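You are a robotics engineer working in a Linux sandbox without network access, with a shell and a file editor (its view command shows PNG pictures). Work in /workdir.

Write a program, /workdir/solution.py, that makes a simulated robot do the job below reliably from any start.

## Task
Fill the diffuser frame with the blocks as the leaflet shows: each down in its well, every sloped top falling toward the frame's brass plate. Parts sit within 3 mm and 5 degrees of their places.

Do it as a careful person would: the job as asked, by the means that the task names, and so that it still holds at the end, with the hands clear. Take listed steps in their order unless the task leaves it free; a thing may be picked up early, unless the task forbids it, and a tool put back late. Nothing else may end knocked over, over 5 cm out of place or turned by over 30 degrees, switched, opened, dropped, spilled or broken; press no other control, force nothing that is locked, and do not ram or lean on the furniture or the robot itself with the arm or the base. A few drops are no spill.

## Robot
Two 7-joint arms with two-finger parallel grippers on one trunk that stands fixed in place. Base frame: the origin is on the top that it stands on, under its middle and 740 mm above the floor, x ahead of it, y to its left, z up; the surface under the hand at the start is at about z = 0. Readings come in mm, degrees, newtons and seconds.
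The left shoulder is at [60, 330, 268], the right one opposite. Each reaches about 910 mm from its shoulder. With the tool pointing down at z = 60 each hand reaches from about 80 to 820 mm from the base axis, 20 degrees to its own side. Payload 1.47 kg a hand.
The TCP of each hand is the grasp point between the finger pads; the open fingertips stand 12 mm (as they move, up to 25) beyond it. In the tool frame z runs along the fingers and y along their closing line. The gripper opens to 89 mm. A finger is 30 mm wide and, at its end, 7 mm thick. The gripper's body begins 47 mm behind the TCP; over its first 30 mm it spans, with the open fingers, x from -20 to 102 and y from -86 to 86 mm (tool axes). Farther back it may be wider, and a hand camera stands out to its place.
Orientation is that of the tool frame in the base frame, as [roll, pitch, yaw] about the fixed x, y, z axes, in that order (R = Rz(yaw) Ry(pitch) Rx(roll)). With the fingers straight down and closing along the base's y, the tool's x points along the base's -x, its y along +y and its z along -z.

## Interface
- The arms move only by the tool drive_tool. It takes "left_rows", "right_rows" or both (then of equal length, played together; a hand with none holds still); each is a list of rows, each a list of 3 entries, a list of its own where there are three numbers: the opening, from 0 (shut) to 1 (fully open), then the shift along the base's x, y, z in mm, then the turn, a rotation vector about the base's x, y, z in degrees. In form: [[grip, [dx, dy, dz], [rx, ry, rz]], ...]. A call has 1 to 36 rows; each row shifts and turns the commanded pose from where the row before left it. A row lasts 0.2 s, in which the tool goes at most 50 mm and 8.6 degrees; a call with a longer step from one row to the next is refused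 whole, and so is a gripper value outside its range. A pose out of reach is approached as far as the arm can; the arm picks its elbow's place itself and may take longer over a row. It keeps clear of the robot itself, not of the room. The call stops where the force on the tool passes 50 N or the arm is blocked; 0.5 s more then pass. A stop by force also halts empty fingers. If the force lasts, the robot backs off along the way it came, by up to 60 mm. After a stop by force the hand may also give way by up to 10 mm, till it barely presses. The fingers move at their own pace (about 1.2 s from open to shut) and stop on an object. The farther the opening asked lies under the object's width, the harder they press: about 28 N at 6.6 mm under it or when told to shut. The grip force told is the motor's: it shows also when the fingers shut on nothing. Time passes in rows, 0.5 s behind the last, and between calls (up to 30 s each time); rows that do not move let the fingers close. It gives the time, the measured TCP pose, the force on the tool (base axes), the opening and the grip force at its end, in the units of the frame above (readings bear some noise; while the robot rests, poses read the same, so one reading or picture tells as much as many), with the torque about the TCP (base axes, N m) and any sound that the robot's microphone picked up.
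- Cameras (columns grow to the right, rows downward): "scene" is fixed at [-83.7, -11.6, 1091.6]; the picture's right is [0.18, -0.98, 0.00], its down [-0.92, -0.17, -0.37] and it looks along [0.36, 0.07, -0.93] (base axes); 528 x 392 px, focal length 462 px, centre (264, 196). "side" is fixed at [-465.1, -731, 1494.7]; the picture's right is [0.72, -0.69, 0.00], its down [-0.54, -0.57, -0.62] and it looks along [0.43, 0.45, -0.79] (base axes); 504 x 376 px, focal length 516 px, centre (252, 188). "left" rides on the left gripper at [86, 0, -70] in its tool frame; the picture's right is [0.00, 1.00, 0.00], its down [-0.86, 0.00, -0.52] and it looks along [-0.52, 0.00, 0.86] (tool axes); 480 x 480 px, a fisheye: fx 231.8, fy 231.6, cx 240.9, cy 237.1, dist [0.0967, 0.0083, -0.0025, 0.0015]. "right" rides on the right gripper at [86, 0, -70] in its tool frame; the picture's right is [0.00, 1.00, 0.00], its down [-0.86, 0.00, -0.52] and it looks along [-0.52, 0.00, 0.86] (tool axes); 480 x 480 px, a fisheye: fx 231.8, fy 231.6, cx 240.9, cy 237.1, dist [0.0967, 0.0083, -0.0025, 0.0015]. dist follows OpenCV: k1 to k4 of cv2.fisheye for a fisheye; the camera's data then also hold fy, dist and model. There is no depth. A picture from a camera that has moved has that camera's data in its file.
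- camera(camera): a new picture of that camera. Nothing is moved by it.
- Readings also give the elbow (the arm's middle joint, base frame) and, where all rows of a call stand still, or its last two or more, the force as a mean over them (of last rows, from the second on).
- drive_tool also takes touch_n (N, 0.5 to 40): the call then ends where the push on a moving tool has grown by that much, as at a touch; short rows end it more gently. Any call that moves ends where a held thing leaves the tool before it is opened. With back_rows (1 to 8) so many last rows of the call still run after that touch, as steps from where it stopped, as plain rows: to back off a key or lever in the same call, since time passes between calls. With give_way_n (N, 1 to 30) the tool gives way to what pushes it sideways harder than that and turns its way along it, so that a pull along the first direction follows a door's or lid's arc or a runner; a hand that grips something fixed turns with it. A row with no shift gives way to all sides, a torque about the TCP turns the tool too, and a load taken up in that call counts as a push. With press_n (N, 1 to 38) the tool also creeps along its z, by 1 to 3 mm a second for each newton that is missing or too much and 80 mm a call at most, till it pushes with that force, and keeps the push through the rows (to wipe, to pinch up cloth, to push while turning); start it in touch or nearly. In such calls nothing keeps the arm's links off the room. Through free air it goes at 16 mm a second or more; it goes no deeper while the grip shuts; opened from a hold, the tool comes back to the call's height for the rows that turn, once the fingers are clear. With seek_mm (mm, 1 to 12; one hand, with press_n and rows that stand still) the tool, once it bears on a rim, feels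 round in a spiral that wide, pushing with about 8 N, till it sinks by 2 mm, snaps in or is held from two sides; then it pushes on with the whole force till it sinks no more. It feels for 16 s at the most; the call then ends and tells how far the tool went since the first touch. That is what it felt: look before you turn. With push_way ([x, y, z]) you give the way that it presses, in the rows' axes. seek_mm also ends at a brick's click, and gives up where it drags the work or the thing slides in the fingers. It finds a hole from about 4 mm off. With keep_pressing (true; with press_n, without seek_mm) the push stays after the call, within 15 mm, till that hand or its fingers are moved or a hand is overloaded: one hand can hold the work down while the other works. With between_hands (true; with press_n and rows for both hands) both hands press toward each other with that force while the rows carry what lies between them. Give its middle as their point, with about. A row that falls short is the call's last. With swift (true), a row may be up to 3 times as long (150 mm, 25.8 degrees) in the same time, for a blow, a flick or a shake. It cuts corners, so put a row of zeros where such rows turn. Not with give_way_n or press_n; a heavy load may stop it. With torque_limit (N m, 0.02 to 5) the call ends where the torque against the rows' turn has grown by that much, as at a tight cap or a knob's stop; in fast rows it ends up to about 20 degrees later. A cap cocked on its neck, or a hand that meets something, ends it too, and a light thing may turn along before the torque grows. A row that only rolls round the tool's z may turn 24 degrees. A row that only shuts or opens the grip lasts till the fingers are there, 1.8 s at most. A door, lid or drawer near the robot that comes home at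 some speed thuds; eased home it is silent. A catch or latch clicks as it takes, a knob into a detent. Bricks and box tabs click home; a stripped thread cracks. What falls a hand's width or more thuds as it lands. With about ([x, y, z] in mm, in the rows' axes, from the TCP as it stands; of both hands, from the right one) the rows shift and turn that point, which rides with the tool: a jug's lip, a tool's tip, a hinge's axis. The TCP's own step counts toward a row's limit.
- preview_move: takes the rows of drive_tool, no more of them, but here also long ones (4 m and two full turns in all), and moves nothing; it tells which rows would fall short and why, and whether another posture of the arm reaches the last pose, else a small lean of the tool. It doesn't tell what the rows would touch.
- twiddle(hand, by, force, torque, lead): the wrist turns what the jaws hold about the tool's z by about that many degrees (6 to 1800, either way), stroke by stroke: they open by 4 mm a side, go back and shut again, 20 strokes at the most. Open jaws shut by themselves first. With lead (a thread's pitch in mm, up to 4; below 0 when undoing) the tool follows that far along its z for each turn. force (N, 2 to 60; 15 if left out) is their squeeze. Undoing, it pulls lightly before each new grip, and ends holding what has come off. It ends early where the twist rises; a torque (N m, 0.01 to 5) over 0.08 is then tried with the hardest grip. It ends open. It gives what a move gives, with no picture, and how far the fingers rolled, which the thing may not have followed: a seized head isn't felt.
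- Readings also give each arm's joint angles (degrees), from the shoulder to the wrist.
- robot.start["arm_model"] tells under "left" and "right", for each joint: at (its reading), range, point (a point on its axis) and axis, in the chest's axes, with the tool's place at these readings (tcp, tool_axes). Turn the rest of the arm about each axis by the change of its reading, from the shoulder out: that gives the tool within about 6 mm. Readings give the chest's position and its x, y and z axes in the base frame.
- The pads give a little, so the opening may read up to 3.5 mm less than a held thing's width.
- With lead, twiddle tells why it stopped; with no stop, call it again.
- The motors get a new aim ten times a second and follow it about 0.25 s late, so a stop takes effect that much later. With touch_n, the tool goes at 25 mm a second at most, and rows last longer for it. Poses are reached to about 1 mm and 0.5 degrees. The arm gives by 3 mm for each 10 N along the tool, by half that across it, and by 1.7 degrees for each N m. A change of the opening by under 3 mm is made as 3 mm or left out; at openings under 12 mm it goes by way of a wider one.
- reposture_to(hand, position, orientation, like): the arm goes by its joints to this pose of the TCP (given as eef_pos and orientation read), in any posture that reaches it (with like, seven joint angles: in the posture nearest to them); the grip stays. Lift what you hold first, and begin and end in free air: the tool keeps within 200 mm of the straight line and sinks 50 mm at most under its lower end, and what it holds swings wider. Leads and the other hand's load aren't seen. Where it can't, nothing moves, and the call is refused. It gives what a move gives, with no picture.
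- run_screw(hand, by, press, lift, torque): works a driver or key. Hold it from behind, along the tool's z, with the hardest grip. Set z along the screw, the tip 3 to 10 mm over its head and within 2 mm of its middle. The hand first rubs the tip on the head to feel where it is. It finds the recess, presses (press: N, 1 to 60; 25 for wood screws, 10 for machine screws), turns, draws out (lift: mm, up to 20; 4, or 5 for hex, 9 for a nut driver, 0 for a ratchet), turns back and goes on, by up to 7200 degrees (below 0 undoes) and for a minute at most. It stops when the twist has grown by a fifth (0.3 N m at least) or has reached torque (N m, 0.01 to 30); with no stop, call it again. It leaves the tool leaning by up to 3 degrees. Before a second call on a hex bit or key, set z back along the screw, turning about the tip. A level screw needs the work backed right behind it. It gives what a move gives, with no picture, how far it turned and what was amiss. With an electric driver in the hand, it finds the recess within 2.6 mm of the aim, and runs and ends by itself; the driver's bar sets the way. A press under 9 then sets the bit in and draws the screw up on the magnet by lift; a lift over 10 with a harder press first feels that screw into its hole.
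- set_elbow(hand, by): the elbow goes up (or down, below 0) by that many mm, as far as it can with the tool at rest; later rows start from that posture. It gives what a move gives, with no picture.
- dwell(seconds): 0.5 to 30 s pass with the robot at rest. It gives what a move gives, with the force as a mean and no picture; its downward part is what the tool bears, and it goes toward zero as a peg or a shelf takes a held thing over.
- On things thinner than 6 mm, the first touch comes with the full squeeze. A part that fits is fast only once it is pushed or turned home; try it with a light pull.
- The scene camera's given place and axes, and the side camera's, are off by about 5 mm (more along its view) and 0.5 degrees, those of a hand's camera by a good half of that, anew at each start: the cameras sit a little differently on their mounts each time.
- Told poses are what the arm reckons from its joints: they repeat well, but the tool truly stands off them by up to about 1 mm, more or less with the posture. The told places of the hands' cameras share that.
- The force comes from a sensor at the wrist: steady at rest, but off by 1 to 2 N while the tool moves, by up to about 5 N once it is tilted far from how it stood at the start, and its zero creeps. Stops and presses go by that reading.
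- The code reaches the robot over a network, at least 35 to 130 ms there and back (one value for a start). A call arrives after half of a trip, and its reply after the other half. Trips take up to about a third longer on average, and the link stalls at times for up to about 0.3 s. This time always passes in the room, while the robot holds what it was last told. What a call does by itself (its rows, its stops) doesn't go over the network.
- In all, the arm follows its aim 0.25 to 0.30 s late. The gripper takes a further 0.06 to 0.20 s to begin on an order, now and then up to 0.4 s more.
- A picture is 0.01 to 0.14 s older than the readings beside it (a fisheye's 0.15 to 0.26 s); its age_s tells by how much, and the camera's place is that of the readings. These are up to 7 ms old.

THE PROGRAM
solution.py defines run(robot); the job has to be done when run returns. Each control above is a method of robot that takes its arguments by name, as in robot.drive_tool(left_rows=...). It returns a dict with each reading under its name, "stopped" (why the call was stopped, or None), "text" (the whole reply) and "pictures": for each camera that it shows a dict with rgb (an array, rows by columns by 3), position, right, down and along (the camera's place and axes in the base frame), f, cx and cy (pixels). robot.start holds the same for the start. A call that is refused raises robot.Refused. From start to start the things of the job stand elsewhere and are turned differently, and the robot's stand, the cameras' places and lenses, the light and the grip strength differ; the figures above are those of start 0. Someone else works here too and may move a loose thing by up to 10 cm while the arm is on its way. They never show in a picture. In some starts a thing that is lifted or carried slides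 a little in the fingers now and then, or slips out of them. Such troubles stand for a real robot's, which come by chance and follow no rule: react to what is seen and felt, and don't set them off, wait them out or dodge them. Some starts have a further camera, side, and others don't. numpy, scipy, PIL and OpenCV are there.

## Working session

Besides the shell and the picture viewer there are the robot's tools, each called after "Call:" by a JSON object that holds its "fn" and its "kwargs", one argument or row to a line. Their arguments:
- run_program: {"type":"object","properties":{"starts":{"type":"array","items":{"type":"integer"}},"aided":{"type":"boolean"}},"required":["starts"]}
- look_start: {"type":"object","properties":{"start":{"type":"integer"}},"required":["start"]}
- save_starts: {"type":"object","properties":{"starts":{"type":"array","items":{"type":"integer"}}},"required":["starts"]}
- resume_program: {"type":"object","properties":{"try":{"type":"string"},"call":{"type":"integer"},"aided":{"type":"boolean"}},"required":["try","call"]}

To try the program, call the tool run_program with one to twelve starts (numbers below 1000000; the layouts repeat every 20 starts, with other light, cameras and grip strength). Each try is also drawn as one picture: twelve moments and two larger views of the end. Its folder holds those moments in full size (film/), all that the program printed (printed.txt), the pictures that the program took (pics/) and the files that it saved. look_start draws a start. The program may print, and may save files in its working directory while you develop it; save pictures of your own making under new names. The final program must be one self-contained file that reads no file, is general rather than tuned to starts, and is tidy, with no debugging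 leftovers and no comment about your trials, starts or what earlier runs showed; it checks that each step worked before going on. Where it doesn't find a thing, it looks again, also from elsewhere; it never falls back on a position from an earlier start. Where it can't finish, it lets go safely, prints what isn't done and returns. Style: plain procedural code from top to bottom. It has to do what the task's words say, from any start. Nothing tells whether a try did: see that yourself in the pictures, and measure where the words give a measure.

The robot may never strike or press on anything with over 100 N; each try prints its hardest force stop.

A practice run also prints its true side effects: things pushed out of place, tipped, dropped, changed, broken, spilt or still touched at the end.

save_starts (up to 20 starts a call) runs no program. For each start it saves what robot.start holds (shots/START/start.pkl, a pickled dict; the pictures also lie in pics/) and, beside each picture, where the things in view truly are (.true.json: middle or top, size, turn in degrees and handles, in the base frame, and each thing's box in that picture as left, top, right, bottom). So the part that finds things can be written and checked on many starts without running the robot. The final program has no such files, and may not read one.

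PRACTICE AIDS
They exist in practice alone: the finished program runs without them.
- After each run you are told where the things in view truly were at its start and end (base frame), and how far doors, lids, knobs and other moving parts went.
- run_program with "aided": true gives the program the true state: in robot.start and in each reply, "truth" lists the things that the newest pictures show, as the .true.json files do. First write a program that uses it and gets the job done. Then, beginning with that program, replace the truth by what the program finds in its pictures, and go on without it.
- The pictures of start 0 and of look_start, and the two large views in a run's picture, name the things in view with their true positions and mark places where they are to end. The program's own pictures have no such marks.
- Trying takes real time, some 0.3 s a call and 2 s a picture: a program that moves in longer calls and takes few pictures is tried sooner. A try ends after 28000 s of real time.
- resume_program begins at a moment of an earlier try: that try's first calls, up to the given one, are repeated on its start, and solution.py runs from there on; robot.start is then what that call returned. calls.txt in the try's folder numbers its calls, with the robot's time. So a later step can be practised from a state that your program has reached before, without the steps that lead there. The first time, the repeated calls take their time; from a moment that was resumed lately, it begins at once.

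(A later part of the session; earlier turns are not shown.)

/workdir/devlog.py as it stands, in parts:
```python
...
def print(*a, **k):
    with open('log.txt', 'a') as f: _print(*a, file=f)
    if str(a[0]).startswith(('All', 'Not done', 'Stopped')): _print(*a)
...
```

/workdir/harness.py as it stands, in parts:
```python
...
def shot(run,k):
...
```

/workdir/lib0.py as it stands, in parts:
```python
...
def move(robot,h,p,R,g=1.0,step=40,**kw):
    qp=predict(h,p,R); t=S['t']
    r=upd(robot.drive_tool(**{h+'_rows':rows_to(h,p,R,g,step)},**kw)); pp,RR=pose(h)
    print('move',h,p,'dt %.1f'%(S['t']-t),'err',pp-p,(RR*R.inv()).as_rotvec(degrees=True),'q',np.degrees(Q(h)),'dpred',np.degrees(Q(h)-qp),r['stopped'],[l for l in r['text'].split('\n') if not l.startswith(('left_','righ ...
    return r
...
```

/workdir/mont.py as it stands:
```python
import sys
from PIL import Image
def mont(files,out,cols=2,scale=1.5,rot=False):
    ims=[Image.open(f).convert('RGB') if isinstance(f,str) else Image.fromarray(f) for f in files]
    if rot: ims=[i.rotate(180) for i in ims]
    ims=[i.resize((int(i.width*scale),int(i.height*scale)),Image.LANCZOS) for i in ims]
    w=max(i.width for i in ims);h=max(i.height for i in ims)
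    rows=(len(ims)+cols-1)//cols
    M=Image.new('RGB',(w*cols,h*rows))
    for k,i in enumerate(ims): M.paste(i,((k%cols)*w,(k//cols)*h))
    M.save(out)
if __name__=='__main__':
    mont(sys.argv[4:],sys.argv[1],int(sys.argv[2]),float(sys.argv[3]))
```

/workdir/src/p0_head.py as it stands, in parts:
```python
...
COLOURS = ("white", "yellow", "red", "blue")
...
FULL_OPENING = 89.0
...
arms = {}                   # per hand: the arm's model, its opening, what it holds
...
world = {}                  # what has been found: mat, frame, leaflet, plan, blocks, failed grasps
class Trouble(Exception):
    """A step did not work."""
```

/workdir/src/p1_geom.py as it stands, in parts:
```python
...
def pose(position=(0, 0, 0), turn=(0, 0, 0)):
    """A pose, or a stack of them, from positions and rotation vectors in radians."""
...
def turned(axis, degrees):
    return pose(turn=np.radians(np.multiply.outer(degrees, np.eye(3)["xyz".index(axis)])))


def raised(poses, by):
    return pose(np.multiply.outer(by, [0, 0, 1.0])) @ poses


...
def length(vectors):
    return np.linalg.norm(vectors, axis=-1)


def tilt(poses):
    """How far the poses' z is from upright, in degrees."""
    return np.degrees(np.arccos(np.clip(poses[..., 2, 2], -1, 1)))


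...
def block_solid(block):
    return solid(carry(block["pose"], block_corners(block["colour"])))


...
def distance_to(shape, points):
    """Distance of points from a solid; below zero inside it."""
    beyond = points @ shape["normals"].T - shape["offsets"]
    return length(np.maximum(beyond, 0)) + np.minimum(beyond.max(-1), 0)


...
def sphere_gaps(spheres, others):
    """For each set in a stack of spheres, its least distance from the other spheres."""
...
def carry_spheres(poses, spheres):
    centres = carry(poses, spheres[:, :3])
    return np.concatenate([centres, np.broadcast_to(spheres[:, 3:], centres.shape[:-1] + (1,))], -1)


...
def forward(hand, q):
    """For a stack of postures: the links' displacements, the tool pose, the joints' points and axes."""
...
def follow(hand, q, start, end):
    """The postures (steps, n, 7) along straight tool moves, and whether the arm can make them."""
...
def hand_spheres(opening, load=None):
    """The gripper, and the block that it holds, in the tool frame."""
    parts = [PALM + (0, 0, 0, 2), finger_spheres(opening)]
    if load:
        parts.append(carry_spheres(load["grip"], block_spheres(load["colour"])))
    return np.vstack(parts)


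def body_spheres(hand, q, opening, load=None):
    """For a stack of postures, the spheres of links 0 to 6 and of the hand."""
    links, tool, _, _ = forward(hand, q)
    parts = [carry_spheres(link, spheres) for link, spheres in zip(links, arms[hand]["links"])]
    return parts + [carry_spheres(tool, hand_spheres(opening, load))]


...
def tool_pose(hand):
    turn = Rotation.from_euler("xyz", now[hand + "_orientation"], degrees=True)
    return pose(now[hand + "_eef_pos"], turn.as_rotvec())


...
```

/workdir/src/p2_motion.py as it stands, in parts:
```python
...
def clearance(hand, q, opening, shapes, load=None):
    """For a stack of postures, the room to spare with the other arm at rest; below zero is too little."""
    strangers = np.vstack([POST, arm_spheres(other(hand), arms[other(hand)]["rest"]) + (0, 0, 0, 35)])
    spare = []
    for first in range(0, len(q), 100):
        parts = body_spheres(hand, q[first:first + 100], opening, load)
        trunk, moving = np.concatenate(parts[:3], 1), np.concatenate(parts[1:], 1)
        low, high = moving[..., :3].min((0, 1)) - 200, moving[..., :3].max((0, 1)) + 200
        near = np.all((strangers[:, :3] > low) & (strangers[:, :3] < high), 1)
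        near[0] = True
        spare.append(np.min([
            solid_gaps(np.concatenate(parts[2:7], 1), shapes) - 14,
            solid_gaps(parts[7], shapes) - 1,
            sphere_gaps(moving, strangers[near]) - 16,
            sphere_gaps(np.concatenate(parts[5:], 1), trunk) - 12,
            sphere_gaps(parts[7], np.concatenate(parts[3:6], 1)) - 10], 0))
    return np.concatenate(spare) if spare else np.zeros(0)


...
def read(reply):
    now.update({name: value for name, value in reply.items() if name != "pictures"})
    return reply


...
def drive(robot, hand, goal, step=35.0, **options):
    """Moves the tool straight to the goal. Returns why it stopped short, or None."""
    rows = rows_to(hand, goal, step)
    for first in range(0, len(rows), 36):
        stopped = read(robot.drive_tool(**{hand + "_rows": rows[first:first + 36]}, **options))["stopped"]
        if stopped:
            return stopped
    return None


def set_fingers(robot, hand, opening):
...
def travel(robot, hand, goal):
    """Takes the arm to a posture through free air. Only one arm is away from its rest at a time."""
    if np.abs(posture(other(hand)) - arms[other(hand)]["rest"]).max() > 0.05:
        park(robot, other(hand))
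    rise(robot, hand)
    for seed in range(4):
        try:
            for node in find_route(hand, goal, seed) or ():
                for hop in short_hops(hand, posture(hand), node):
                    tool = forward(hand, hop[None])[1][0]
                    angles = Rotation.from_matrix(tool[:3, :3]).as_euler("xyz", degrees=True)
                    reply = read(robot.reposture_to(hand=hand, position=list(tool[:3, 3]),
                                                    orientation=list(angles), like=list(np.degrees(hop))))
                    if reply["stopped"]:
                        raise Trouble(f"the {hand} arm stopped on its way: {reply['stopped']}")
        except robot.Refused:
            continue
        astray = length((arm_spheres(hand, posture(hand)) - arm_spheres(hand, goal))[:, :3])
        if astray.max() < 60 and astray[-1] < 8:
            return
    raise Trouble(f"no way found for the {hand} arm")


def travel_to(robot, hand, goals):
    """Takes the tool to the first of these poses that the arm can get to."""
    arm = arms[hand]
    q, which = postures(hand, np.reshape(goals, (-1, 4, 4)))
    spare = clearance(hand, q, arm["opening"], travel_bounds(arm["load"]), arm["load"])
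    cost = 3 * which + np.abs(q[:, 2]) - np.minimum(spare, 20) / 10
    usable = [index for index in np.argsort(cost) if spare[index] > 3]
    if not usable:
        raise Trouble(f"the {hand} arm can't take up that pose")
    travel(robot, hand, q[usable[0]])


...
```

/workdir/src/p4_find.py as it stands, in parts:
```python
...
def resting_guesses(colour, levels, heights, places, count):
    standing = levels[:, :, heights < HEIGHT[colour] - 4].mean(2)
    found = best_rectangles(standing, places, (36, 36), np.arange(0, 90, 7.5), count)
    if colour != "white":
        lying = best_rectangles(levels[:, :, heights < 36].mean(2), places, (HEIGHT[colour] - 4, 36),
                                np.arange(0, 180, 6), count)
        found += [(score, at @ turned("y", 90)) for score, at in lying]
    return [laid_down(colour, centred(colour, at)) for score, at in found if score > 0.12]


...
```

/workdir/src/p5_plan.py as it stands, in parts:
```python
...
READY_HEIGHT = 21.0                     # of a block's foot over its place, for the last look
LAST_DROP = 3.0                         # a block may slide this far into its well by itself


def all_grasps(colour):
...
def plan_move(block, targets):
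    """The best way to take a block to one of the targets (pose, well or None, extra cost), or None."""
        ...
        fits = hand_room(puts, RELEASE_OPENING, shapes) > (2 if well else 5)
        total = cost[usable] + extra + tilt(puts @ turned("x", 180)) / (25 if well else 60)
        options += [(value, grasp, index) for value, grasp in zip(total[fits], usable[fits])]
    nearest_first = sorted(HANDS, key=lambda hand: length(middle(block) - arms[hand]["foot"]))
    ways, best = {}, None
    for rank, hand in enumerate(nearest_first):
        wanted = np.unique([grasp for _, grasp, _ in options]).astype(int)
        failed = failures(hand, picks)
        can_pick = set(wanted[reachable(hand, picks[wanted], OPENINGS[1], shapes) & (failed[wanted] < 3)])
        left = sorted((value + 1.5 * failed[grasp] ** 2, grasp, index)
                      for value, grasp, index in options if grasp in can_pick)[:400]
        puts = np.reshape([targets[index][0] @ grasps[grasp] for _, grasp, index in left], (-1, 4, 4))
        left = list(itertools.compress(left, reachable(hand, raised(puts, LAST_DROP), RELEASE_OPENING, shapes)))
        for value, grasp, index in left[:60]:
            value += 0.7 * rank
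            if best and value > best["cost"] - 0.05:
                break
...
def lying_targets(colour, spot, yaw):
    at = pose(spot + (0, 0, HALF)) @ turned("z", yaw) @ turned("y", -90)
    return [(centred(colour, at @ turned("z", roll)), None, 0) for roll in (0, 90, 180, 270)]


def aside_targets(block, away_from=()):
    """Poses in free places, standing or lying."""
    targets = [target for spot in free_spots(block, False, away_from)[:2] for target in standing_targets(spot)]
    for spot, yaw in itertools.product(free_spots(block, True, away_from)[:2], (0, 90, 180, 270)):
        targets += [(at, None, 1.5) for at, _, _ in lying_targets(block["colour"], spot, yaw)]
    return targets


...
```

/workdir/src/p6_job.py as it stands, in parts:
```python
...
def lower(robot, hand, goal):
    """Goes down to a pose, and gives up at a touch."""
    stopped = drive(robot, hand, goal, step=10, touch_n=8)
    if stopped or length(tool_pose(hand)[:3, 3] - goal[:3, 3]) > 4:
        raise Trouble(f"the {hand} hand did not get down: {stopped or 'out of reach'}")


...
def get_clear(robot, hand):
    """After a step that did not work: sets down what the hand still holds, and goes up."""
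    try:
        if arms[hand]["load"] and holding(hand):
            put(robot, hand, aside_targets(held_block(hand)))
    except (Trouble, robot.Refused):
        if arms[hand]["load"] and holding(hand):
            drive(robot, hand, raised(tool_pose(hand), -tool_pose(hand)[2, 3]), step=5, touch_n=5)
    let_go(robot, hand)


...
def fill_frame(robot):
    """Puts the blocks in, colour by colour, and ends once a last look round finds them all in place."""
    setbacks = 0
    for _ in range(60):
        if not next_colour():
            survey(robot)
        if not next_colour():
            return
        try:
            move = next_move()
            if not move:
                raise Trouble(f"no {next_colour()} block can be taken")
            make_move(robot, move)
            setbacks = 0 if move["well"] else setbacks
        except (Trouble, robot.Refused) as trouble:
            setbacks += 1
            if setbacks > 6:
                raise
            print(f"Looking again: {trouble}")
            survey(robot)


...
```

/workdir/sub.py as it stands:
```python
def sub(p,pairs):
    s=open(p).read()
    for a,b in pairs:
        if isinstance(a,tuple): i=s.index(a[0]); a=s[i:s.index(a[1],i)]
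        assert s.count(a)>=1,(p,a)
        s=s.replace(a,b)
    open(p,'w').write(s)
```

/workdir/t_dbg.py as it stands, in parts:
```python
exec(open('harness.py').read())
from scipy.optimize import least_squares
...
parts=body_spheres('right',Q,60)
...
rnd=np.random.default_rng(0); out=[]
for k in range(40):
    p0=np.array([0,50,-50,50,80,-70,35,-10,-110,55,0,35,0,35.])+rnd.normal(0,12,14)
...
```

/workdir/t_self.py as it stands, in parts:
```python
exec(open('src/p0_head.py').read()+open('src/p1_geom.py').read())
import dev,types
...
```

```bash
cd /workdir && cat >> t_dbg.py <<'EOF'
full=sphere_gaps(body_spheres('right',Q,89)[7],trunk)
print(np.sort(full[sel]).round())
for j in range(3):
    g=sphere_gaps(body_spheres('right',Q,89)[7],parts[j]); m=sel&(g==full); print(j,np.sort(g[m]).round())
for q,z in (([136.2, -42.5, 7.9, 157.8, -18.5, 102.8, 148.0],58), ([149.9, -56.0, -8.7, 159.0, -21.1, 103.8, -27.1],55)):
    q=np.radians(q); T=forward('right',q[None])[1]
    p,g=follow('right',q[None],T,raised(T,z-T[0,2,3])); b=body_spheres('right',p[-1],89); print([sphere_gaps(b[7],b[j]) for j in range(3)])
for q in ([121.0, -52.0, 18.0, 163.0, -17.0, 101.0, 136.0],[76,-89.5,-43,170,-28,102,73]):
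    b=body_spheres('right',np.radians([q]),89); print([sphere_gaps(b[7],b[j]) for j in range(3)])
EOF
sed -i 's/range(40)/range(1)/' t_dbg.py; python t_dbg.py | tail -18
```

```text
151
hand gap pct [-23.6  11.9  18.6  25.4  38.3 165.  221.5]
arm-limited [(204, 222, 5), (205, 218, -32), (128, 218, -10), (171, 209, -19), (137, 208, 3), (178, 208, -37), (132, 208, -7), (166, 205, 3), (142, 205, -37), (129, 201, -12), (119, 183, -24), (140, 183, -4), (202, 182, 9), (199, 180, 8), (128, 168, -8), (147, 165, -12), (160, 162, 3), (94, 158, -8), (89, 156, -25), (96, 155, 2), (128, 148, -9), (90, 147, -14), (150, 145, -11), (91, 142, -23), (128, 135, -32), (142, 124, -39), (31, 121, -9), (66, 119, -17), (19, 111, 43), (15, 89, 114), (132, 87, -13), (76, 75, 3), (14, 53, 160), (29, 38, 204), (24, 35, 245), (62, 33, 31), (65, 31, 7), (25, 27, 167), (20, 22, 39), (97, 21, 20)]
1710 [[-2.0, 54.0, -9.0, 40.0], [-2.0, -54.0, -9.0, 40.0], [110.0, 0.0, -74.0, 21.0], [1.0, 0.0, -118.0, 40.0], [-18.0, 11.0, -69.0, 21.0], [-18.0, -11.0, -69.0, 21.0]] [-35.6 -11.2  -3.4   2.    6.5  19.4  26.9]
[-24.  -7.  -5.  -2.  -2.   1.   2.   8.   8.   8.   9.   9.   9.  10.  10.  10.  10.  11.  12.  12.  12.  12.  14.  14.  14.  14.  15.  15.  15.  15.  15.  15.  15.
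  16.  16.  16.  16.  16.  17.  17.  17.  17.  17.  17.  17.  18.  18.  18.  18.  18.  18.  19.  19.  19.  19.  19.  19.  19.  19.  20.  20.  20.  20.  20.  20.  20.
  20.  21.  21.  22.  22.  22.  22.  22.  22.  23.  23.  23.  23.  24.  24.  24.  24.  25.  25.  25.  25.  25.  25.  26.  26.  26.  26.  26.  26.  27.  27.  27.  27.
  27.  28.  29.  29.  33.  35.  35.  35.  37.  38.  38.  39.  39.]
0 [15. 16. 17. 18. 18. 18. 20. 21. 21. 22. 22. 22. 22. 22. 23. 24. 24. 25. 25. 25. 25. 26. 26. 26. 27. 27. 27. 27. 28. 29. 29. 35. 35. 38. 38. 39.]
1 [-24.  -2.  -2.   2.   8.   8.   8.   9.   9.   9.  10.  10.  10.  11.  12.  12.  12.  12.  14.  14.  14.  14.  15.  15.  15.  15.  15.  15.  16.  16.  16.  16.  17.
  17.  17.  17.  17.  18.  18.  18.  19.  19.  19.  19.  19.  19.  19.  19.  20.  20.  20.  20.  20.  20.  20.  22.  23.  23.  23.  24.  24.  25.  25.  26.  26.  26.
  27.  33.  35.  37.  39.]
2 [-7. -5.  1. 10. 17.]
[array([26.9]), array([60.]), array([132.3])]
[array([24.1]), array([56.1]), array([130.1])]
[array([39.1]), array([3.7]), array([32.8])]
[array([25.4]), array([30.2]), array([99.2])]
```

```bash
cd /workdir && python - <<'EOF'
from sub import sub
sub('src/p2_motion.py',[("""        trunk, moving = np.concatenate(parts[:3], 1), np.concatenate(parts[1:], 1)
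""","""        open_hand = carry_spheres(forward(hand, q[first:first + 100])[1], hand_spheres(FULL_OPENING))
        trunk, moving = np.concatenate(parts[:3], 1), np.concatenate(parts[1:], 1)
"""),
("""            sphere_gaps(np.concatenate(parts[5:], 1), trunk) - 12,
""","""            sphere_gaps(np.concatenate(parts[5:], 1), trunk) - 15,
            sphere_gaps(open_hand, trunk) - 28,
""")])
EOF
export OMP_NUM_THREADS=1 OPENBLAS_NUM_THREADS=1
(timeout 560 python t_plan.py 013_start29 010_start12 011_start5 011_start6 > /tmp/a.txt 2>&1 &) ; timeout 560 python t_plan.py 012_start19 012_start10 012_start14 012_start16 012_start18 > /tmp/b.txt 2>&1; cat /tmp/a.txt /tmp/b.txt
```

```text
013_start29
  yellow left   125   -3 t90 lean   0>  0 d 32 o 60 c -2.5   75  101 t90 30s
  yellow left   108  101 t90 lean  45> 45 d 37 o 60 c -3.2  123   56 t 0 4s
  blue   right   77 -207 t90 lean  30> 30 d 96 o 60 c -1.4  375 -184 t90 10s
  blue   right  318 -184 t90 lean  15> 75 d 60 o 60 c -3.6  333 -154 t 0 5s
  moves 19
010_start12
  yellow left   192  393 t 0 lean  30> 30 d 33 o 60 c -2.7 (-2, 0) 2s
  red    right  108  -92 t90 lean   0>  0 d 74 o 60 c -4.4  378 -219 t90 6s
  red    right  333 -219 t90 lean  15> 75 d 48 o 60 c -3.6  363 -204 t 0 4s
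  blue   right   90 -149 t90 lean  15> 75 d 22 o 60 c -2.6  363 -204 t 0 4s
  moves 18
011_start5
  white  left   223  298 t 0 lean  30> 30 d 19 o 60 c -2.3 (-1, 1) 1s
  yellow left   126  440 t90 lean  15> 15 d 47 o 60 c -3.7  272  480 t90 11s
  yellow left   272  447 t90 lean  30> 60 d 36 o 60 c -3.6  287  462 t 0 3s
  red    left   155  582 t90 lean   0>  0 d 74 o 60 c -4.8  257  492 t90 8s
  red    left   257  447 t90 lean  30> 60 d 48 o 60 c -3.6  287  462 t 0 3s
  blue   right   87 -155 t90 lean  30> 60 d 61 o 60 c -3.4  332 -153 t 0 5s
  moves 20
011_start6
  blue   right  152 -249 t90 lean  30> 30 d 96 o 60 c -2.1  384 -292 t90 10s
  blue   right  384 -349 t90 lean  15> 75 d 60 o 60 c -3.6  384 -304 t 0 3s
  moves 17
012_start19
  yellow left   174  430 t90 lean  15> 15 d 47 o 60 c -4.2  263  339 t90 17s
  yellow left   263  307 t90 lean  15> 75 d 35 o 60 c -3.6  263  307 t 0 4s
  blue   right  143 -257 t 0 lean  45> 45 d 23 o 60 c 1.0 (1, 0) 3s
  moves 17
012_start10
  yellow left   117  465 t90 lean  30> 30 d 46 o 60 c -3.6  259  406 t90 12s
  yellow left   259  374 t90 lean  30> 60 d 33 o 60 c -3.5  274  358 t 0 3s
  red    left   213  577 t90 lean   0>  0 d 74 o 60 c -4.7  259  493 t90 8s
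  red    left   259  449 t90 lean  15> 75 d 48 o 60 c -3.6  304  478 t 0 3s
  moves 19
012_start14
  blue   left    86  470 t90 lean  30> 60 d 33 o 60 c -3.2  379  401 t 0 5s
  moves 16
012_start16
  yellow left   195  573 t90 lean  15> 15 d  6 o 60 c -4.2   76  101 t90 18s
  yellow left   109  101 t90 lean  45> 45 d 37 o 60 c -3.2  124   41 t 0 4s
  moves 17
012_start18
  moves 15
```

```bash
cd /workdir && cat > t_near.py <<'EOF'
exec(open('harness.py').read())
shot('013_start29',111); world['failed']=[]
src=open('src/p2_motion.py').read()
rnd=np.random.default_rng(int(sys.argv[1])); foot=arms['right']['foot']
import collections
for n in range(40):
    colour=rnd.choice(COLOURS); lying=colour!='white' and rnd.random()<0.6
    az=rnd.uniform(-80,100); r=rnd.uniform(105,140); yaw=rnd.uniform(0,360)
    spot=foot+r*np.array([np.cos(np.radians(az)),np.sin(np.radians(az)),0])
    at=lying_targets(colour,spot,yaw)[rnd.integers(4)][0] if lying else pose(spot)@turned('z',yaw)
    b={'colour':colour,'pose':at,'well':None}; world['blocks']=[b]
    gap=distance_to(block_solid(b),foot[None]+(0,0,20))[0]
    if gap<85: continue
    res=[]
    for m in (28,14):
        exec(compile(src.replace('trunk) - 28','trunk) - %d'%m),'p2','exec'))
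        mv=plan_move(b,aside_targets(b)); res.append(mv and (mv['hand'],round(mv['cost'],1),round(tilt(at@np.linalg.inv(mv['load']['grip'])@turned('x',180)))))
        if mv: break
    print(colour,'lying' if lying else 'standing','az %.0f r %.0f gap %.0f'%(az,r,gap),res,flush=True)
EOF
export OMP_NUM_THREADS=1 OPENBLAS_NUM_THREADS=1
(timeout 500 python t_near.py 1 > /tmp/a.txt 2>&1 &) ; timeout 500 python t_near.py 2 > /tmp/b.txt 2>&1; sleep 20; cat /tmp/a.txt /tmp/b.txt | wc -l; cat /tmp/a.txt /tmp/b.txt | grep None; cat /tmp/a.txt /tmp/b.txt | grep -v None | head -20
```

```text
55
red lying az -14 r 109 gap 89 [None, None]
yellow standing az -54 r 138 gap 115 [('right', np.float64(-4.6), 16)]
white standing az 56 r 124 gap 97 [('right', np.float64(-3.4), 30)]
white standing az 93 r 130 gap 108 [('right', np.float64(-2.2), 30)]
blue lying az -51 r 139 gap 98 [('right', np.float64(-3.3), 15)]
white standing az 32 r 132 gap 111 [('right', np.float64(-3.0), 16)]
yellow standing az 27 r 114 gap 94 [('right', np.float64(-4.1), 30)]
red lying az 12 r 131 gap 101 [('right', np.float64(-2.0), 15)]
yellow lying az 74 r 135 gap 104 [('right', np.float64(-2.4), 30)]
yellow lying az -79 r 128 gap 87 [('right', np.float64(-2.9), 15)]
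yellow lying az -41 r 127 gap 87 [('right', np.float64(-2.8), 15)]
red lying az 41 r 137 gap 113 [('right', np.float64(-1.1), 30)]
yellow standing az -36 r 132 gap 106 [('right', np.float64(-4.6), 16)]
blue standing az -69 r 134 gap 106 [('right', np.float64(-4.6), 16)]
white standing az -23 r 129 gap 109 [('right', np.float64(-4.1), 30)]
white standing az 34 r 118 gap 90 [('right', np.float64(-2.2), 30)]
yellow lying az -45 r 140 gap 104 [('right', np.float64(-3.4), 30)]
white standing az -67 r 114 gap 90 [('right', np.float64(-3.1), 30)]
yellow standing az -57 r 118 gap 91 [('right', np.float64(-4.1), 30)]
yellow lying az 26 r 134 gap 101 [('right', np.float64(-1.4), 30)]
yellow lying az -24 r 125 gap 86 [('right', np.float64(-2.9), 15)]
```

```bash
cd /workdir && python - <<'EOF'
from sub import sub
sub('src/p0_head.py',[('''    """A step did not work."""
''','''    """A step did not work."""


class NoWay(Trouble):
    """An arm can't get to a pose, so that it is no use trying the same again."""
''')])
sub('src/p2_motion.py',[('raise Trouble(f"no way found for','raise NoWay(f"no way found for'),('''raise Trouble(f"the {hand} arm can't take up''','''raise NoWay(f"the {hand} arm can't take up''')])
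sub('src/p6_job.py',[('''    if stopped or length(tool_pose(hand)[:3, 3] - goal[:3, 3]) > 4:
        raise Trouble(f"the {hand} hand did not get down: {stopped or 'out of reach'}")
''','''    if stopped:
        raise Trouble(f"the {hand} hand did not get down: {stopped}")
    if length(tool_pose(hand)[:3, 3] - goal[:3, 3]) > 4:
        raise NoWay(f"the {hand} hand does not reach down there")
'''),
('''    except (Trouble, robot.Refused):
        world["failed"].append((hand, move["block"]["pose"] @ np.linalg.inv(move["load"]["grip"])))
''','''    except (Trouble, robot.Refused) as trouble:
        grasp = move["block"]["pose"] @ np.linalg.inv(move["load"]["grip"])
        world["failed"] += [(hand, grasp)] * (TRIES_PER_GRASP if isinstance(trouble, NoWay) else 1)
'''),("if setbacks > 6:","if setbacks > 8:")])
sub('src/p5_plan.py',[("(failed[wanted] < 3)","(failed[wanted] < TRIES_PER_GRASP)"),
("LAST_DROP = 3.0                         # a block may slide this far into its well by itself\n","LAST_DROP = 3.0                         # a block may slide this far into its well by itself\nTRIES_PER_GRASP = 3\n")])
EOF
cat build.sh; cat src/p3_views.py src/p4_find.py
```

```text
#!/bin/sh
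cd /workdir; cat src/p*.py > solution.py; [ "$1" = final ] || cat devlog.py >> solution.py; python -m py_compile solution.py && python -m pyflakes solution.py 2>/dev/null | head
# ---------------------------------------------------------------- pictures

LENS_REACH, PALM_EDGE = 1.17, 0.58      # where a hand camera's picture ends, in focal lengths


def eye(view):
    """The camera's pose, corrected by what has been learned about its mount."""
    return view["told"] @ mounts.get(view["camera"], np.eye(4))


def project(view, points):
    camera = eye(view)
    local = (points - camera[:3, 3]) @ camera[:3, :3]
    radius = np.hypot(local[..., 0], local[..., 1]) + 1e-9
    angle = np.minimum(np.arctan2(radius, local[..., 2]), 1.45)
    if view["dist"] is None:
        bent = np.tan(angle)
    else:
        bent = angle * np.polyval(np.append(view["dist"][::-1], 1), angle * angle)
    return view["centre"] + view["focal"] * local[..., :2] * (bent / radius)[..., None]


def sample(image, pixels):
    """The image's values at the pixels; zero outside it."""
    shape = pixels.shape[:-1]
    count = int(np.prod(shape))
    where = np.zeros((count // 1024 + 1, 1024, 2), np.float32)
    where.reshape(-1, 2)[:count] = pixels.reshape(-1, 2)
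    values = cv2.remap(image, where, None, cv2.INTER_LINEAR)
    return values.reshape((-1,) + image.shape[2:])[:count].reshape(shape + image.shape[2:])


def robot_depth(view):
    """For each pixel, how far away it meets the robot; zero where the lens shows nothing."""
    camera = eye(view)
    spheres = np.vstack([POST] + [arm_spheres(hand, posture(hand)) for hand in HANDS])
    rays = spheres[:, :3] - camera[:3, 3]
    distance = length(rays)
    ahead = (distance > spheres[:, 3] + 25) & (rays @ camera[:3, 2] > 0.2 * distance - spheres[:, 3])
    order = np.flatnonzero(ahead)[np.argsort(-distance[ahead])]
    rays, distance = rays[order] / distance[order, None], distance[order]
    spread = np.tan(np.arcsin((spheres[order, 3] + distance / 100) / distance))
    first = np.cross(rays, camera[:3, 0] + 0.01)
    first /= length(first)[:, None]
    around = np.radians(np.arange(0, 360, 30))[:, None, None]
    rims = rays + spread[:, None] * (np.cos(around) * first + np.sin(around) * np.cross(rays, first))
    depth = np.full(view["image"].shape[:2], 5000, np.float32)
    for outline, far in zip(project(view, camera[:3, 3] + rims).swapaxes(0, 1), distance):
        cv2.fillConvexPoly(depth, np.int32(np.round(outline)), far)
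    if view["dist"] is not None:
        aside = (np.moveaxis(np.indices(depth.shape)[::-1], 0, -1) - view["centre"]) / view["focal"]
        depth[(length(aside) > LENS_REACH) | (aside[..., 1] > PALM_EDGE)] = 0
    depth[[0, 1, -2, -1]] = depth[:, [0, 1, -2, -1]] = 0
    return depth


def in_sight(view, points, shapes=()):
    """Which points are in the picture, and hidden neither by the robot nor by the solids."""
    origin = eye(view)[:3, 3]
    rays = points - origin
    seen = sample(view["depth"], np.round(project(view, points))) > length(rays)
    for shape in shapes:
        rate = rays[seen] @ shape["normals"].T + 1e-9
        part = (shape["offsets"] + 0.7 - shape["normals"] @ origin) / rate
        enters, leaves = np.where(rate < 0, part, 0).max(-1), np.where(rate > 0, part, 9).min(-1)
        seen[seen] = (enters > leaves) | (enters > 1 - 3.5 / length(rays[seen]))
    return seen


def grid(*axes):
    return np.stack(np.meshgrid(*axes, indexing="ij"), -1)


def balance(view):
    """Takes the colour of the grey mat as the camera's neutral."""
    points = carry(world["mat"], grid(np.arange(-140, 141, 10), np.arange(-400, 401, 10), [0]).reshape(-1, 3))
    values = sample(view["image"], project(view, points[in_sight(view, points)])) + 1
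    values = values[np.abs(np.diff(np.log(values / NEUTRAL))).max(1) < 0.13]
    if len(values) > 60:
        neutrals[view["camera"]] = np.median(values, 0)


def tint(view, values):
    """How much redder, yellower and lighter than the mat these colours are, as logarithms."""
    logs = np.log((values / neutrals.get(view["camera"], NEUTRAL) + 0.08) / 1.08).astype(np.float32)
    return logs[..., 0] - logs[..., 1], logs[..., 1] - logs[..., 2], logs[..., 1]


def evidence(view):
    """Per kind of surface, a map from -1 (surely not that) to 1 (surely that)."""
    red, yellow, light = tint(view, view["image"])
    warm = red + yellow
    margins = {
        "white": [np.maximum((yellow - 0.065) / 0.03, (light - 0.4) / 0.1), (0.27 - yellow) / 0.04,
                  (0.035 - red + yellow) / 0.03, (light + 0.55) / 0.15],
        "yellow": [(yellow - 0.62) / 0.1, (0.22 + 0.3 * yellow - red) / 0.05],
        "red": [(red - 0.25 * yellow - 0.5) / 0.12],
        "blue": [(-0.13 - warm) / 0.08],
        "mat": [(0.17 - np.abs(warm)) / 0.06, (0.5 - light) / 0.1, (light + 0.8) / 0.2],
        "frame": [(red - 0.1) / 0.04, np.maximum(red - yellow + 0.02, -0.1 - 0.5 * light) / 0.05]}
    return {name: np.clip(np.min(parts, 0), -1, 1) for name, parts in margins.items()}


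def make_view(camera, picture):
    told = pose(picture["position"])
    told[:3, :3] = Rotation.from_matrix(np.transpose([picture[k] for k in ("right", "down", "along")])).as_matrix()
    fisheye = picture.get("model") == "fisheye"
    view = {"camera": camera, "told": told, "dist": np.array(picture["dist"]) if fisheye else None,
            "focal": np.array([picture["f"], picture.get("fy", picture["f"])]),
            "centre": np.array([picture["cx"], picture["cy"]]),
            "image": cv2.GaussianBlur(picture["rgb"].astype(np.float32), (0, 0), 0.7)}
    view["depth"] = robot_depth(view)
    if "mat" in world:
        balance(view)
    view["evidence"] = evidence(view)
    return view


def look(robot, camera):
    """A picture, taken once the arm has come to rest."""
    read(robot.dwell(seconds=0.5))
    return make_view(camera, read(robot.camera(camera=camera))["pictures"][camera])


# ---------------------------------------------------------------- fitting a body's edges to pictures

OFFSETS = np.arange(-9, 9.1, 0.5)       # pixels searched across an edge, from inside to outside


def edge_model(corners, spacing):
    """Points on a solid's edges, with the edges' directions and the normals of the faces that meet there."""
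    normals = solid(corners)["normals"]
    points, directions, faces = [], [], []
    for axis in range(3):
        for start in np.flatnonzero(CORNER_BITS[:, axis] == 0):
            run = corners[start + (4, 2, 1)[axis]] - corners[start]
            count = int(length(run) / spacing)
            points += list(corners[start] + np.outer(np.linspace(0.5, count - 0.5, count) / count, run))
            directions += [run / length(run)] * count
            faces += [normals[[2 * k + CORNER_BITS[start, k] for k in range(3) if k != axis]]] * count
    return {"points": np.array(points), "directions": np.array(directions), "faces": np.array(faces),
            "ridge": np.zeros(len(points), bool), "middle": corners.mean(0)}


def block_model(colour):
    """The edges are bevelled, so they show a little inside the block's full size."""
    return edge_model(block_corners(colour) + np.where(CORNER_BITS, (-0.1, -0.1, -0.9), (0.1, 0.1, 0.4)), 4.0)


def frame_model():
    """The rim's outer edges, and the ridges of the dividers, which stand higher than the rim."""
    model = edge_model(box_corners((-126.6, -81.5, 0), (126.6, 81.5, 23.3)), 5.0)
    for axis, (lines, wells) in enumerate(((ROWS, COLUMNS), (COLUMNS, ROWS))):
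        along = np.add.outer(np.arange(wells) - (wells - 1) / 2, np.linspace(-0.33, 0.33, 6)).ravel()
        places = PITCH * grid(along, np.arange(lines + 1) - lines / 2).reshape(-1, 2)[:, ::1 - 2 * axis]
        count = len(places)
        ridges = {"points": np.c_[places, np.full(count, 26.9)], "ridge": np.ones(count, bool),
                  "directions": np.tile(np.eye(3)[axis], (count, 1)), "faces": np.tile([0, 0, 1], (count, 2, 1))}
        model.update({name: np.concatenate([model[name], part]) for name, part in ridges.items()})
    return model


MODELS = {colour: block_model(colour) for colour in COLOURS}
MODELS.update(frame=frame_model(), mat=edge_model(MAT_CORNERS, 15.0))


def find_edges(view, kind, at, shapes):
    """Looks across each visible edge point of a body for steps in the picture. Returns the points,
    how many pixels a shift of theirs moves the edge, and the steps' offsets and strengths."""
    model, origin = MODELS[kind], eye(view)[:3, 3]
    points = carry(at, model["points"])
    toward = (origin - points) / length(origin - points)[:, None]
    facing = np.einsum("nfk,nk->nf", model["faces"] @ at[:3, :3].T, toward)
    outline = facing.min(1) < 0
    use = (facing.max(1) > 0.06) & (outline | (facing.min(1) > 0.12))
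    use[use] = in_sight(view, points[use], shapes)
    if use.sum() < 4:
        return None
    points, outline = points[use], outline[use]
    pixels = project(view, points)
    rates = project(view, points[:, None] + np.eye(3)) - pixels[:, None]
    along = np.einsum("nk,nkp->np", model["directions"][use] @ at[:3, :3].T, rates)
    along /= length(along)[:, None] + 1e-9
    across = along[:, ::-1] * (1, -1)
    across *= np.sign(np.sum(across * (pixels - project(view, carry(at, model["middle"][None]))), 1))[:, None]
    lines = pixels[:, None] + OFFSETS[:, None] * across[:, None]
    colours = np.mean([sample(view["image"], lines + aside * along[:, None]) for aside in (-1.3, 0, 1.3)], 0)
    light = colours.mean(-1)
    bright = np.maximum(-8 * ndimage.gaussian_filter1d(light, 1.8, order=2), 0)
    steps = np.where(model["ridge"][use, None], bright[:, 1:-1], length(colours[:, 2:] - colours[:, :-2]))
    steps /= light[:, 1:-1] + 25
    before, middle, after = steps[:, :-2], steps[:, 1:-1], steps[:, 2:]
    peak = (middle > before) & (middle >= after)
    offsets = OFFSETS[2:-2] + 0.25 * peak * (after - before) / np.maximum(2 * middle - before - after, 1e-6)
    strengths = peak * middle ** 2 / (middle ** 2 + 0.06 ** 2)
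    # A true edge has the body's colour on its inner side; on its outer side only where it is a crease.
    own = (1 + sample(view["evidence"][kind], lines)) / 2
    inner, outer = own[:, np.maximum(np.arange(-2, len(OFFSETS) - 6), 0)], np.roll(own, -4, 1)[:, 2:-2]
    strengths *= (0.15 + 0.85 * inner) * np.where(outline[:, None], 1 - 0.6 * outer, 0.3 + 0.7 * outer)
    return points, np.einsum("nkp,np->nk", rates, across), offsets, strengths


def agreement(offsets, strengths, shifts, width):
    return strengths * np.exp(-0.5 * ((offsets - shifts[:, None]) / width) ** 2)


def best_change(jacobian, offsets, strengths, drift, spread, widths):
    """The change of the unknowns that lays the edges on the steps, against a prior of that spread."""
    change = np.zeros(jacobian.shape[1])
    for width in widths:
        weights = agreement(offsets, strengths, jacobian @ change, width)
        total = weights.sum(1) + 1e-9
        trust = total / (total + 0.25) / (0.5 + width) ** 2
        change = np.linalg.solve((jacobian.T * trust) @ jacobian + np.diag(spread ** -2.0),
                                 jacobian.T @ (trust * (weights * offsets).sum(1) / total) - drift / spread ** 2)
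    return change


def twist_rates(points, pulls, about):
    """Pixels of edge shift per mm along, and per degree about, the axes of a pose."""
    turning = np.radians(np.cross(points - about[:3, 3], pulls))
    return np.hstack([pulls @ about[:3, :3], turning @ about[:3, :3]])


def twisted(change):
    return pose(change[:3], np.radians(change[3:]))


WIDTHS = ((4, 4, 3, 3, 2.2, 2.2), (3, 2.2, 1.6, 1.6, 1.2, 1.2), (1.2, 0.9, 0.7, 0.7))


def fit(kind, start, views, spread, shapes=(), axes=None):
    """Moves a body from a first guess onto its edges in the views. The spread tells how far it may be
    off along and about the axes. Returns its pose, the mean agreement and the number of points seen."""
    about = np.eye(4) if axes is None else axes.copy()
    about[:3, 3] = carry(start, MODELS[kind]["middle"][None])[0]
    at, drift = start, np.zeros(6)
    for widths in WIDTHS:
        found = [edges for edges in (find_edges(view, kind, at, shapes) for view in views) if edges]
        if not found:
            return start, 0.0, 0
        points, pulls, offsets, strengths = map(np.concatenate, zip(*found))
        jacobian = twist_rates(points, pulls, about)
        change = best_change(jacobian, offsets, strengths, drift, np.array(spread, float), widths)
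        drift = drift + change
        at = about @ twisted(drift) @ np.linalg.inv(about) @ start
    return at, agreement(offsets, strengths, jacobian @ change, 0.9).max(1).mean(), len(points)


def calibrate(views):
    """Learns how the hand cameras sit on their mounts, from the frame and the blocks that stand upright."""
    frame = {"colour": "frame", "pose": world["frame"]}
    bodies = [frame] + [block for block in world["blocks"] if tilt(block["pose"]) < 0.5]
    spread = np.array([3, 3, 3, 0.4, 0.4, 0.4] * 2 + [10, 10, 0.01, 0.01, 0.01, 5] * len(bodies))
    drift = np.zeros(len(spread))
    for index, hand in enumerate(HANDS):
        mount = mounts.get(hand, np.eye(4))
        drift[6 * index:6 * index + 6] = *mount[:3, 3], *np.degrees(turn_between(np.eye(4), mount))
    for widths in WIDTHS[1:] * 2 if mounts else ((6, 6, 5, 5, 4, 4),) + WIDTHS + WIDTHS[1:]:
        rows = []
        abouts = [pose(body["pose"][:3, 3]) for body in bodies]
        for index, body in enumerate(bodies):
            shapes = block_solids(body)
            for view in views:
                edges = find_edges(view, body["colour"], body["pose"], shapes)
                if edges:
                    points, pulls, offsets, strengths = edges
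                    jacobian = np.zeros((len(points), len(bodies) + 2, 6))
                    jacobian[:, HANDS.index(view["camera"])] = -twist_rates(points, pulls, eye(view))
                    jacobian[:, index + 2] = twist_rates(points, pulls, abouts[index])
                    rows.append((jacobian.reshape(len(points), -1), offsets, strengths))
        change = best_change(*map(np.concatenate, zip(*rows)), drift, spread, widths)
        drift += change
        for hand, part in zip(HANDS, drift.reshape(-1, 6)):
            mounts[hand] = twisted(part)
        for body, about, part in zip(bodies, abouts, change.reshape(-1, 6)[2:]):
            body["pose"] = about @ twisted(part) @ np.linalg.inv(about) @ body["pose"]
    world["frame"] = frame["pose"]


# ---------------------------------------------------------------- finding things

CELL = 5.0                              # of the maps that are searched
RESTING = (6, 6, 0.01, 0.005, 0.005, 12)     # how far a first guess may be off, in mm and degrees
LOOSE = (6, 6, 6, 10, 10, 12)
CLOSE = (3, 3, 0.01, 0.005, 0.005, 5)


def hull(views, points, votes):
    """How well the views agree that the points lie inside a thing, from -1 to 1. The votes are one
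    map per view: above zero on the thing, below zero where it can't be, zero where it may be hidden."""
    total, weight = 0.0, 1.0
    for view, vote in zip(views, votes):
        pixels = project(view, points)
        seen = sample(view["depth"], pixels) > length(points - eye(view)[:3, 3])
        value = (sample(vote, pixels).T * seen.T).T
        value = np.where(value < 0, 2.5 * value, value)
        total, weight = total + value, weight + np.abs(value)
    return total / weight


def block_votes(view):
    own = np.dstack([view["evidence"][colour] for colour in COLOURS])
    votes = np.where((own < 0) & (own.max(-1, keepdims=True) > 0), 0, own)
    votes[view["depth"] < 4000, COLOURS.index("white")] = 0
    return votes.astype(np.float32)


def rectangle_means(chart, size, yaw):
    """For each cell of a map, the mean over a turned rectangle about it."""
    reach = int(np.hypot(*size) / 2 / CELL) + 1
    places = grid(*[CELL * np.arange(-reach, reach + 1)] * 2) @ turned("z", yaw)[:2, :2]
    kernel = np.clip((np.divide(size, 2) - np.abs(places)) / CELL + 0.5, 0, 1).prod(-1)
    return cv2.filter2D(chart.astype(np.float32), -1, kernel / kernel.sum(), borderType=cv2.BORDER_CONSTANT)


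def best_rectangles(chart, places, size, yaws, count, border=0):
    """The places and yaws at which a rectangle covers most of a map, and its border least: (score, pose)."""
    scores = np.array([rectangle_means(chart, size, yaw) for yaw in yaws])
    if border:
        outer = np.add(size, 2 * border)
        wide = np.array([rectangle_means(chart, outer, yaw) for yaw in yaws])
        scores = (scores - wide) * np.prod(outer) / (np.prod(outer) - np.prod(size)) / 2
    best = scores.max(0)
    peaks = np.argwhere(best == ndimage.maximum_filter(best, 7))
    peaks = sorted(map(tuple, peaks), key=lambda peak: -best[peak])[:count]
    return [(best[peak], pose(places[peak]) @ turned("z", yaws[scores[:, peak[0], peak[1]].argmax()]))
            for peak in peaks]


def desk_places():
    low, high = np.array(DESK)[:, :2] + world["mat"][:2, 3]
    return grid(np.arange(low[0], high[0], CELL), np.arange(low[1], high[1], CELL), [0.0])[:, :, 0]


def find_mat(views):
    """The grey mat on the wooden desk, or None."""
    places = grid(np.arange(-100, 900, CELL), np.arange(-750, 750, CELL), [MAT_SIZE[2]])[:, :, 0]
    votes = []
    for view in views:
        blocks = np.max([view["evidence"][colour] for colour in COLOURS], 0)
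        votes.append(np.where(blocks > 0.5, 0, np.maximum(view["evidence"]["mat"], -0.4)).astype(np.float32))
    score, mat = best_rectangles(hull(views, places, votes), places, MAT_SIZE[:2], np.arange(-20, 21, 2), 1, 30)[0]
    return mat if score > 0.12 else None


def read_leaflet(views):
    """Finds the leaflet by its panel "from above". Returns its pose and the wells' colours, if it can."""
    cells = grid(np.arange(COLUMNS) - 2.0, np.arange(ROWS) - 1.0).reshape(-1, 2)
    ring = np.array([(x, y) for x in (-2, -1.2, 1.2, 2) for y in (-1.6, 1.6)]
                    + [(x, y) for x in (-2.64, 2.64) for y in (-1, 0, 1)])
    paper = np.array([(x, -2.1) for x in (-2, -1, 1, 2)] + [(3.0, y) for y in (-1, 0, 1)])
    printed = PANEL_MIDDLE + PANEL_PITCH * np.vstack([cells, ring, paper])
    printed = carry(turned("x", LEAFLET_LEAN), np.c_[printed, np.zeros(len(printed))])
    pattern = np.repeat([0.3, -1, 1.3], [len(cells), len(ring), len(paper)])
    pattern = (pattern - pattern.mean()) / pattern.std()

    def match(leaflets):
        points, scores = carry(leaflets, printed), []
        for view in views:
            seen = in_sight(view, points)
            light = np.log(sample(view["image"], project(view, points)).max(-1) + 10)
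            light = seen * (light - (seen * light).sum(-1, keepdims=True) / (seen.sum(-1, keepdims=True) + 1e-9))
            scores.append((seen.mean(-1) > 0.75) * (light * pattern).mean(-1) / (light.std(-1) + 0.1))
        return np.array(scores)

    leaflet = behind_mat()
    for steps in ((np.arange(-300, 301, 5), np.arange(-40, 121, 5), np.arange(-12, 13, 6)),
                  (np.arange(-6, 7, 1.5), np.arange(-15, 16, 1.5), np.arange(-6, 7, 1.5))):
        offsets = grid(*steps).reshape(-1, 3)
        leaflets = leaflet @ pose(offsets * (1, 1, 0), np.radians(offsets * (0, 0, 1)))
        scores = match(leaflets)
        best = (np.maximum(scores, 0) ** 4).sum(0).argmax()
        leaflet = leaflets[best]
    points = carry(leaflet, printed[:len(cells)])
    inks = np.array([(0.1, 0.2), (0.4, 0.95), (0.85, 0.15), (-0.15, -0.3)])
    votes = np.zeros((len(cells), len(inks)))
    for view in itertools.compress(views, scores[:, best] > 0.55):
        tints = np.transpose(tint(view, sample(view["image"], project(view, points)))[:2])
        votes += in_sight(view, points)[:, None] * np.maximum(0.35 - length(tints[:, None] - inks), 0)
    colours = [COLOURS[vote.argmax()] if vote.any() else None for vote in votes]
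    if any(colours.count(colour) != COUNT[colour] for colour in COLOURS):
        return {}
    return {"leaflet": leaflet, "plan": dict(zip(map(tuple, cells), colours))}


def fit_frame(guess, views):
    """Fits the frame, which the seated blocks partly hide. Returns the agreement, how much lighter than
    the opposite rim the plate's place shows, and the pose."""
    guess = raised(guess, MAT_SIZE[2] - guess[2, 3])
    shapes = [block_solid(dict(block, pose=guess @ np.linalg.inv(world["frame"]) @ block["pose"]))
              for block in world["blocks"] if block["well"]]
    frame, score, _ = fit("frame", guess, views, RESTING, shapes)
    shine = []
    for side in (frame, frame @ turned("z", 180)):
        points = carry(side, grid(np.arange(-28, 29, 4), [-78, -75, -72], [24]).reshape(-1, 3))
        colours = [sample(view["image"], project(view, points[in_sight(view, points, shapes)])) for view in views]
        shine.append(np.median(np.concatenate([tint(*pair)[2] for pair in zip(views, colours)] + [[0.0]])))
    return score, shine[0] - shine[1], frame


def find_frame(views):
    """The frame, where it was last seen or else anywhere on the desk, or None."""
    if "frame" in world:
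        score, _, frame = fit_frame(world["frame"], views)
        if score > 0.33:
            return frame
    places = desk_places()
    votes = []
    for view in views:
        blocks = np.max([view["evidence"][colour] for colour in COLOURS], 0)
        votes.append(np.where(blocks > 0, 0.3, view["evidence"]["frame"]).astype(np.float32))
    chart = hull(views, places + (0, 0, MAT_SIZE[2] + 18), votes)
    fits = [fit_frame(guess @ turned("z", way), views) for way in (0, 180)
            for _, guess in best_rectangles(chart, places, FRAME_SIZE[:2], np.arange(0, 180, 3), 2, 20)]
    fits = [(score, frame) for score, shine, frame in fits if score > 0.25 and shine > 0.2]
    return max(fits, key=lambda pair: pair[0])[1] if fits else None


def inside_by(at, size, points):
    """How far points lie within a rectangle about a pose, seen from above."""
    return (size[:2] / 2 - np.abs(carry(np.linalg.inv(at), points)[..., :2])).min(-1)


def ground(point, upright):
    """The height at which a block comes to rest about a point."""
    if inside_by(world["frame"], FRAME_SIZE, point[None])[0] > 0:
        return world["frame"][2, 3] + (WELL_FLOOR if upright else FRAME_SIZE[2])
    return MAT_SIZE[2] * (inside_by(world["mat"], MAT_SIZE, point[None])[0] > 0)


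def well_pose(well):
    return world["frame"] @ pose((PITCH * well[0], PITCH * well[1], WELL_FLOOR))


def middle(block):
    return carry(block["pose"], MODELS[block["colour"]]["middle"][None])[0]


def centred(colour, at):
    """The pose of a block whose middle has that pose."""
    return at @ pose((0, 0, -HEIGHT[colour] / 2))


def laid_down(colour, at):
    """The nearest pose in which the block rests on a face."""
    normals = block_solid({"colour": colour, "pose": at})["normals"]
    lowest = normals[normals[:, 2].argmin()]
    axis = np.cross(lowest, (0, 0, -1))
    about = pose(middle({"colour": colour, "pose": at}))
    at = about @ pose(turn=axis * np.arccos(min(-lowest[2], 1)) / (length(axis) + 1e-9)) @ np.linalg.inv(about) @ at
    return raised(at, ground(about[:3, 3], tilt(at) < 1) - carry(at, block_corners(colour))[:, 2].min())


def lookalikes(colour, at):
    """The poses in which a block fills nearly the same space, with its sloped top turned otherwise."""
    ends = [turned("x", 0), turned("x", 180)]
    if colour == "white":
        ends += [turned(axis, way) for axis in "xy" for way in (90, -90)]
    centre = at @ pose((0, 0, HEIGHT[colour] / 2))
    return [centred(colour, centre @ end @ turned("z", roll)) for end in ends for roll in (0, 90, 180, 270)]


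def best_fit(colour, guesses, views, spread, shapes, axes=None):
    """The best of the fits from these first guesses, as (score, pose)."""
    fits = [fit(colour, guess, views, spread, shapes, axes) for guess in guesses]
    return max(((score * count / (count + 8), at) for at, score, count in fits), key=lambda pair: pair[0])


def nearest_views(views, colour, at, shapes, count=5):
    points = carry(at, MODELS[colour]["points"][::4])
    worth = [in_sight(view, points, shapes).mean() / length(eye(view)[:3, 3] - points.mean(0)) for view in views]
    return [views[index] for index in np.argsort(worth)[::-1][:count]]


def fit_block(colour, guess, views, shapes):
    """Tries the ways in which a block may lie where the guess is, flat or leaning. Returns (score, pose)."""
    views = nearest_views(views, colour, guess, shapes)
    rough = fit(colour, laid_down(colour, guess), views, RESTING, shapes)[0]
    flat = best_fit(colour, [laid_down(colour, at) for at in lookalikes(colour, rough)], views, RESTING, shapes)
    score, at = best_fit(colour, [guess, flat[1]], views, LOOSE, shapes)
    if score < 0.3 or (flat[0] > max(0.55, score - 0.1) and length(turn_between(flat[1], at)) < 0.06):
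        return flat
    score, at = best_fit(colour, lookalikes(colour, at), views, LOOSE, shapes)
    if score - 0.08 < flat[0]:
        return flat
    level = laid_down(colour, at)
    return score - 0.08, level if length(turn_between(level, at)) < 0.04 and abs(level[2, 3] - at[2, 3]) < 5 else at


def resting_guesses(colour, levels, heights, places, count):
    standing = levels[:, :, heights < HEIGHT[colour] - 4].mean(2)
    found = best_rectangles(standing, places, (36, 36), np.arange(0, 90, 7.5), count)
    if colour != "white":
        lying = best_rectangles(levels[:, :, heights < 36].mean(2), places, (HEIGHT[colour] - 4, 36),
                                np.arange(0, 180, 6), count)
        found += [(score, at @ turned("y", 90)) for score, at in lying]
    return [laid_down(colour, centred(colour, at)) for score, at in found if score > 0.12]


def leaning_guesses(colour, levels, heights, places, count):
    """Guesses for blocks that lean, or lie on something, about the thickest spots of the hull."""
    smooth = ndimage.gaussian_filter(levels, (10 / CELL, 10 / CELL, 1), mode="nearest")
    peaks = np.argwhere((smooth == ndimage.maximum_filter(smooth, 9)) & (smooth > 0.2))
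    turns = pose(turn=Rotation.random(500, random_state=0).as_rotvec())
    inside = carry(turns, grid([-15, 15], [-15, 15], np.linspace(-1, 1, 5) * (HEIGHT[colour] / 2 - 7)).reshape(-1, 3))
    corner = np.append(places[0, 0, :2], heights[0])
    size = np.array([CELL, CELL, heights[1] - heights[0]])
    guesses = []
    for peak in sorted(map(tuple, peaks), key=lambda peak: -smooth[peak])[:count]:
        centres = np.tile(corner + size * peak, (len(turns), 1))
        for step in (16, 16, 8, 8, 4, 4, 2):
            tries = centres + step * np.vstack([np.zeros(3), np.eye(3), -np.eye(3)])[:, None]
            cells = (tries[:, :, None] + inside - corner) / size
            scores = ndimage.map_coordinates(levels, np.moveaxis(cells, -1, 0), order=1, cval=-0.5).mean(-1)
            centres = tries[scores.argmax(0), np.arange(len(turns))]
        guesses.append([centred(colour, pose(centres[k]) @ turns[k]) for k in np.argsort(-scores.max(0))[:12]])
    return guesses


def overlaps(block):
    spheres = carry_spheres(block["pose"], block_spheres(block["colour"]))
    return solid_gaps(spheres, block_solids()) < -6 or solid_gaps(spheres, [leaflet_solid()]) < -16


def missing(colour):
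    held = sum(bool(arm["load"]) and arm["load"]["colour"] == colour for arm in arms.values())
    return COUNT[colour] - held - sum(block["colour"] == colour for block in world["blocks"])


def find_blocks(views):
    """Adds to the known blocks those that are missing and show in the views."""
    places, heights = desk_places(), np.arange(4.0, 185, 10)
    points = places[:, :, None] + np.outer(heights, (0, 0, 1))
    levels = hull(views, points, [block_votes(view) for view in views])
    for resting, needed in ((True, 0.52), (True, 0.4), (False, 0.36)):
        for shape in scene_solids() + [leaflet_solid()]:
            near = np.all((places > shape["corners"].min(0) - 9)[..., :2] & (places < shape["corners"].max(0) + 9)[..., :2], -1)
            levels[near] = np.where(distance_to(shape, points[near])[..., None] < 2, -0.1, levels[near])
        found = []
        for index, colour in enumerate(COLOURS):
            if not missing(colour):
                continue
            if resting:
                guesses = resting_guesses(colour, levels[:, :, 1:, index], heights[1:], places, missing(colour) + 2)
            else:
                groups = leaning_guesses(colour, levels[..., index], heights, places, missing(colour) + 1)
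                guesses = [best_fit(colour, group, nearest_views(views, colour, group[0], scene_solids()),
                                    LOOSE, scene_solids())[1] for group in groups]
            found += [fit_block(colour, guess, views, scene_solids()) + (colour,) for guess in guesses]
        for score, at, colour in sorted(found, key=lambda entry: -entry[0]):
            block = {"colour": colour, "pose": at, "well": None}
            if score > needed and missing(colour) and not overlaps(block):
                world["blocks"].append(block)
```

```bash
cd /workdir && ./build.sh
```

```text
(no output)
```

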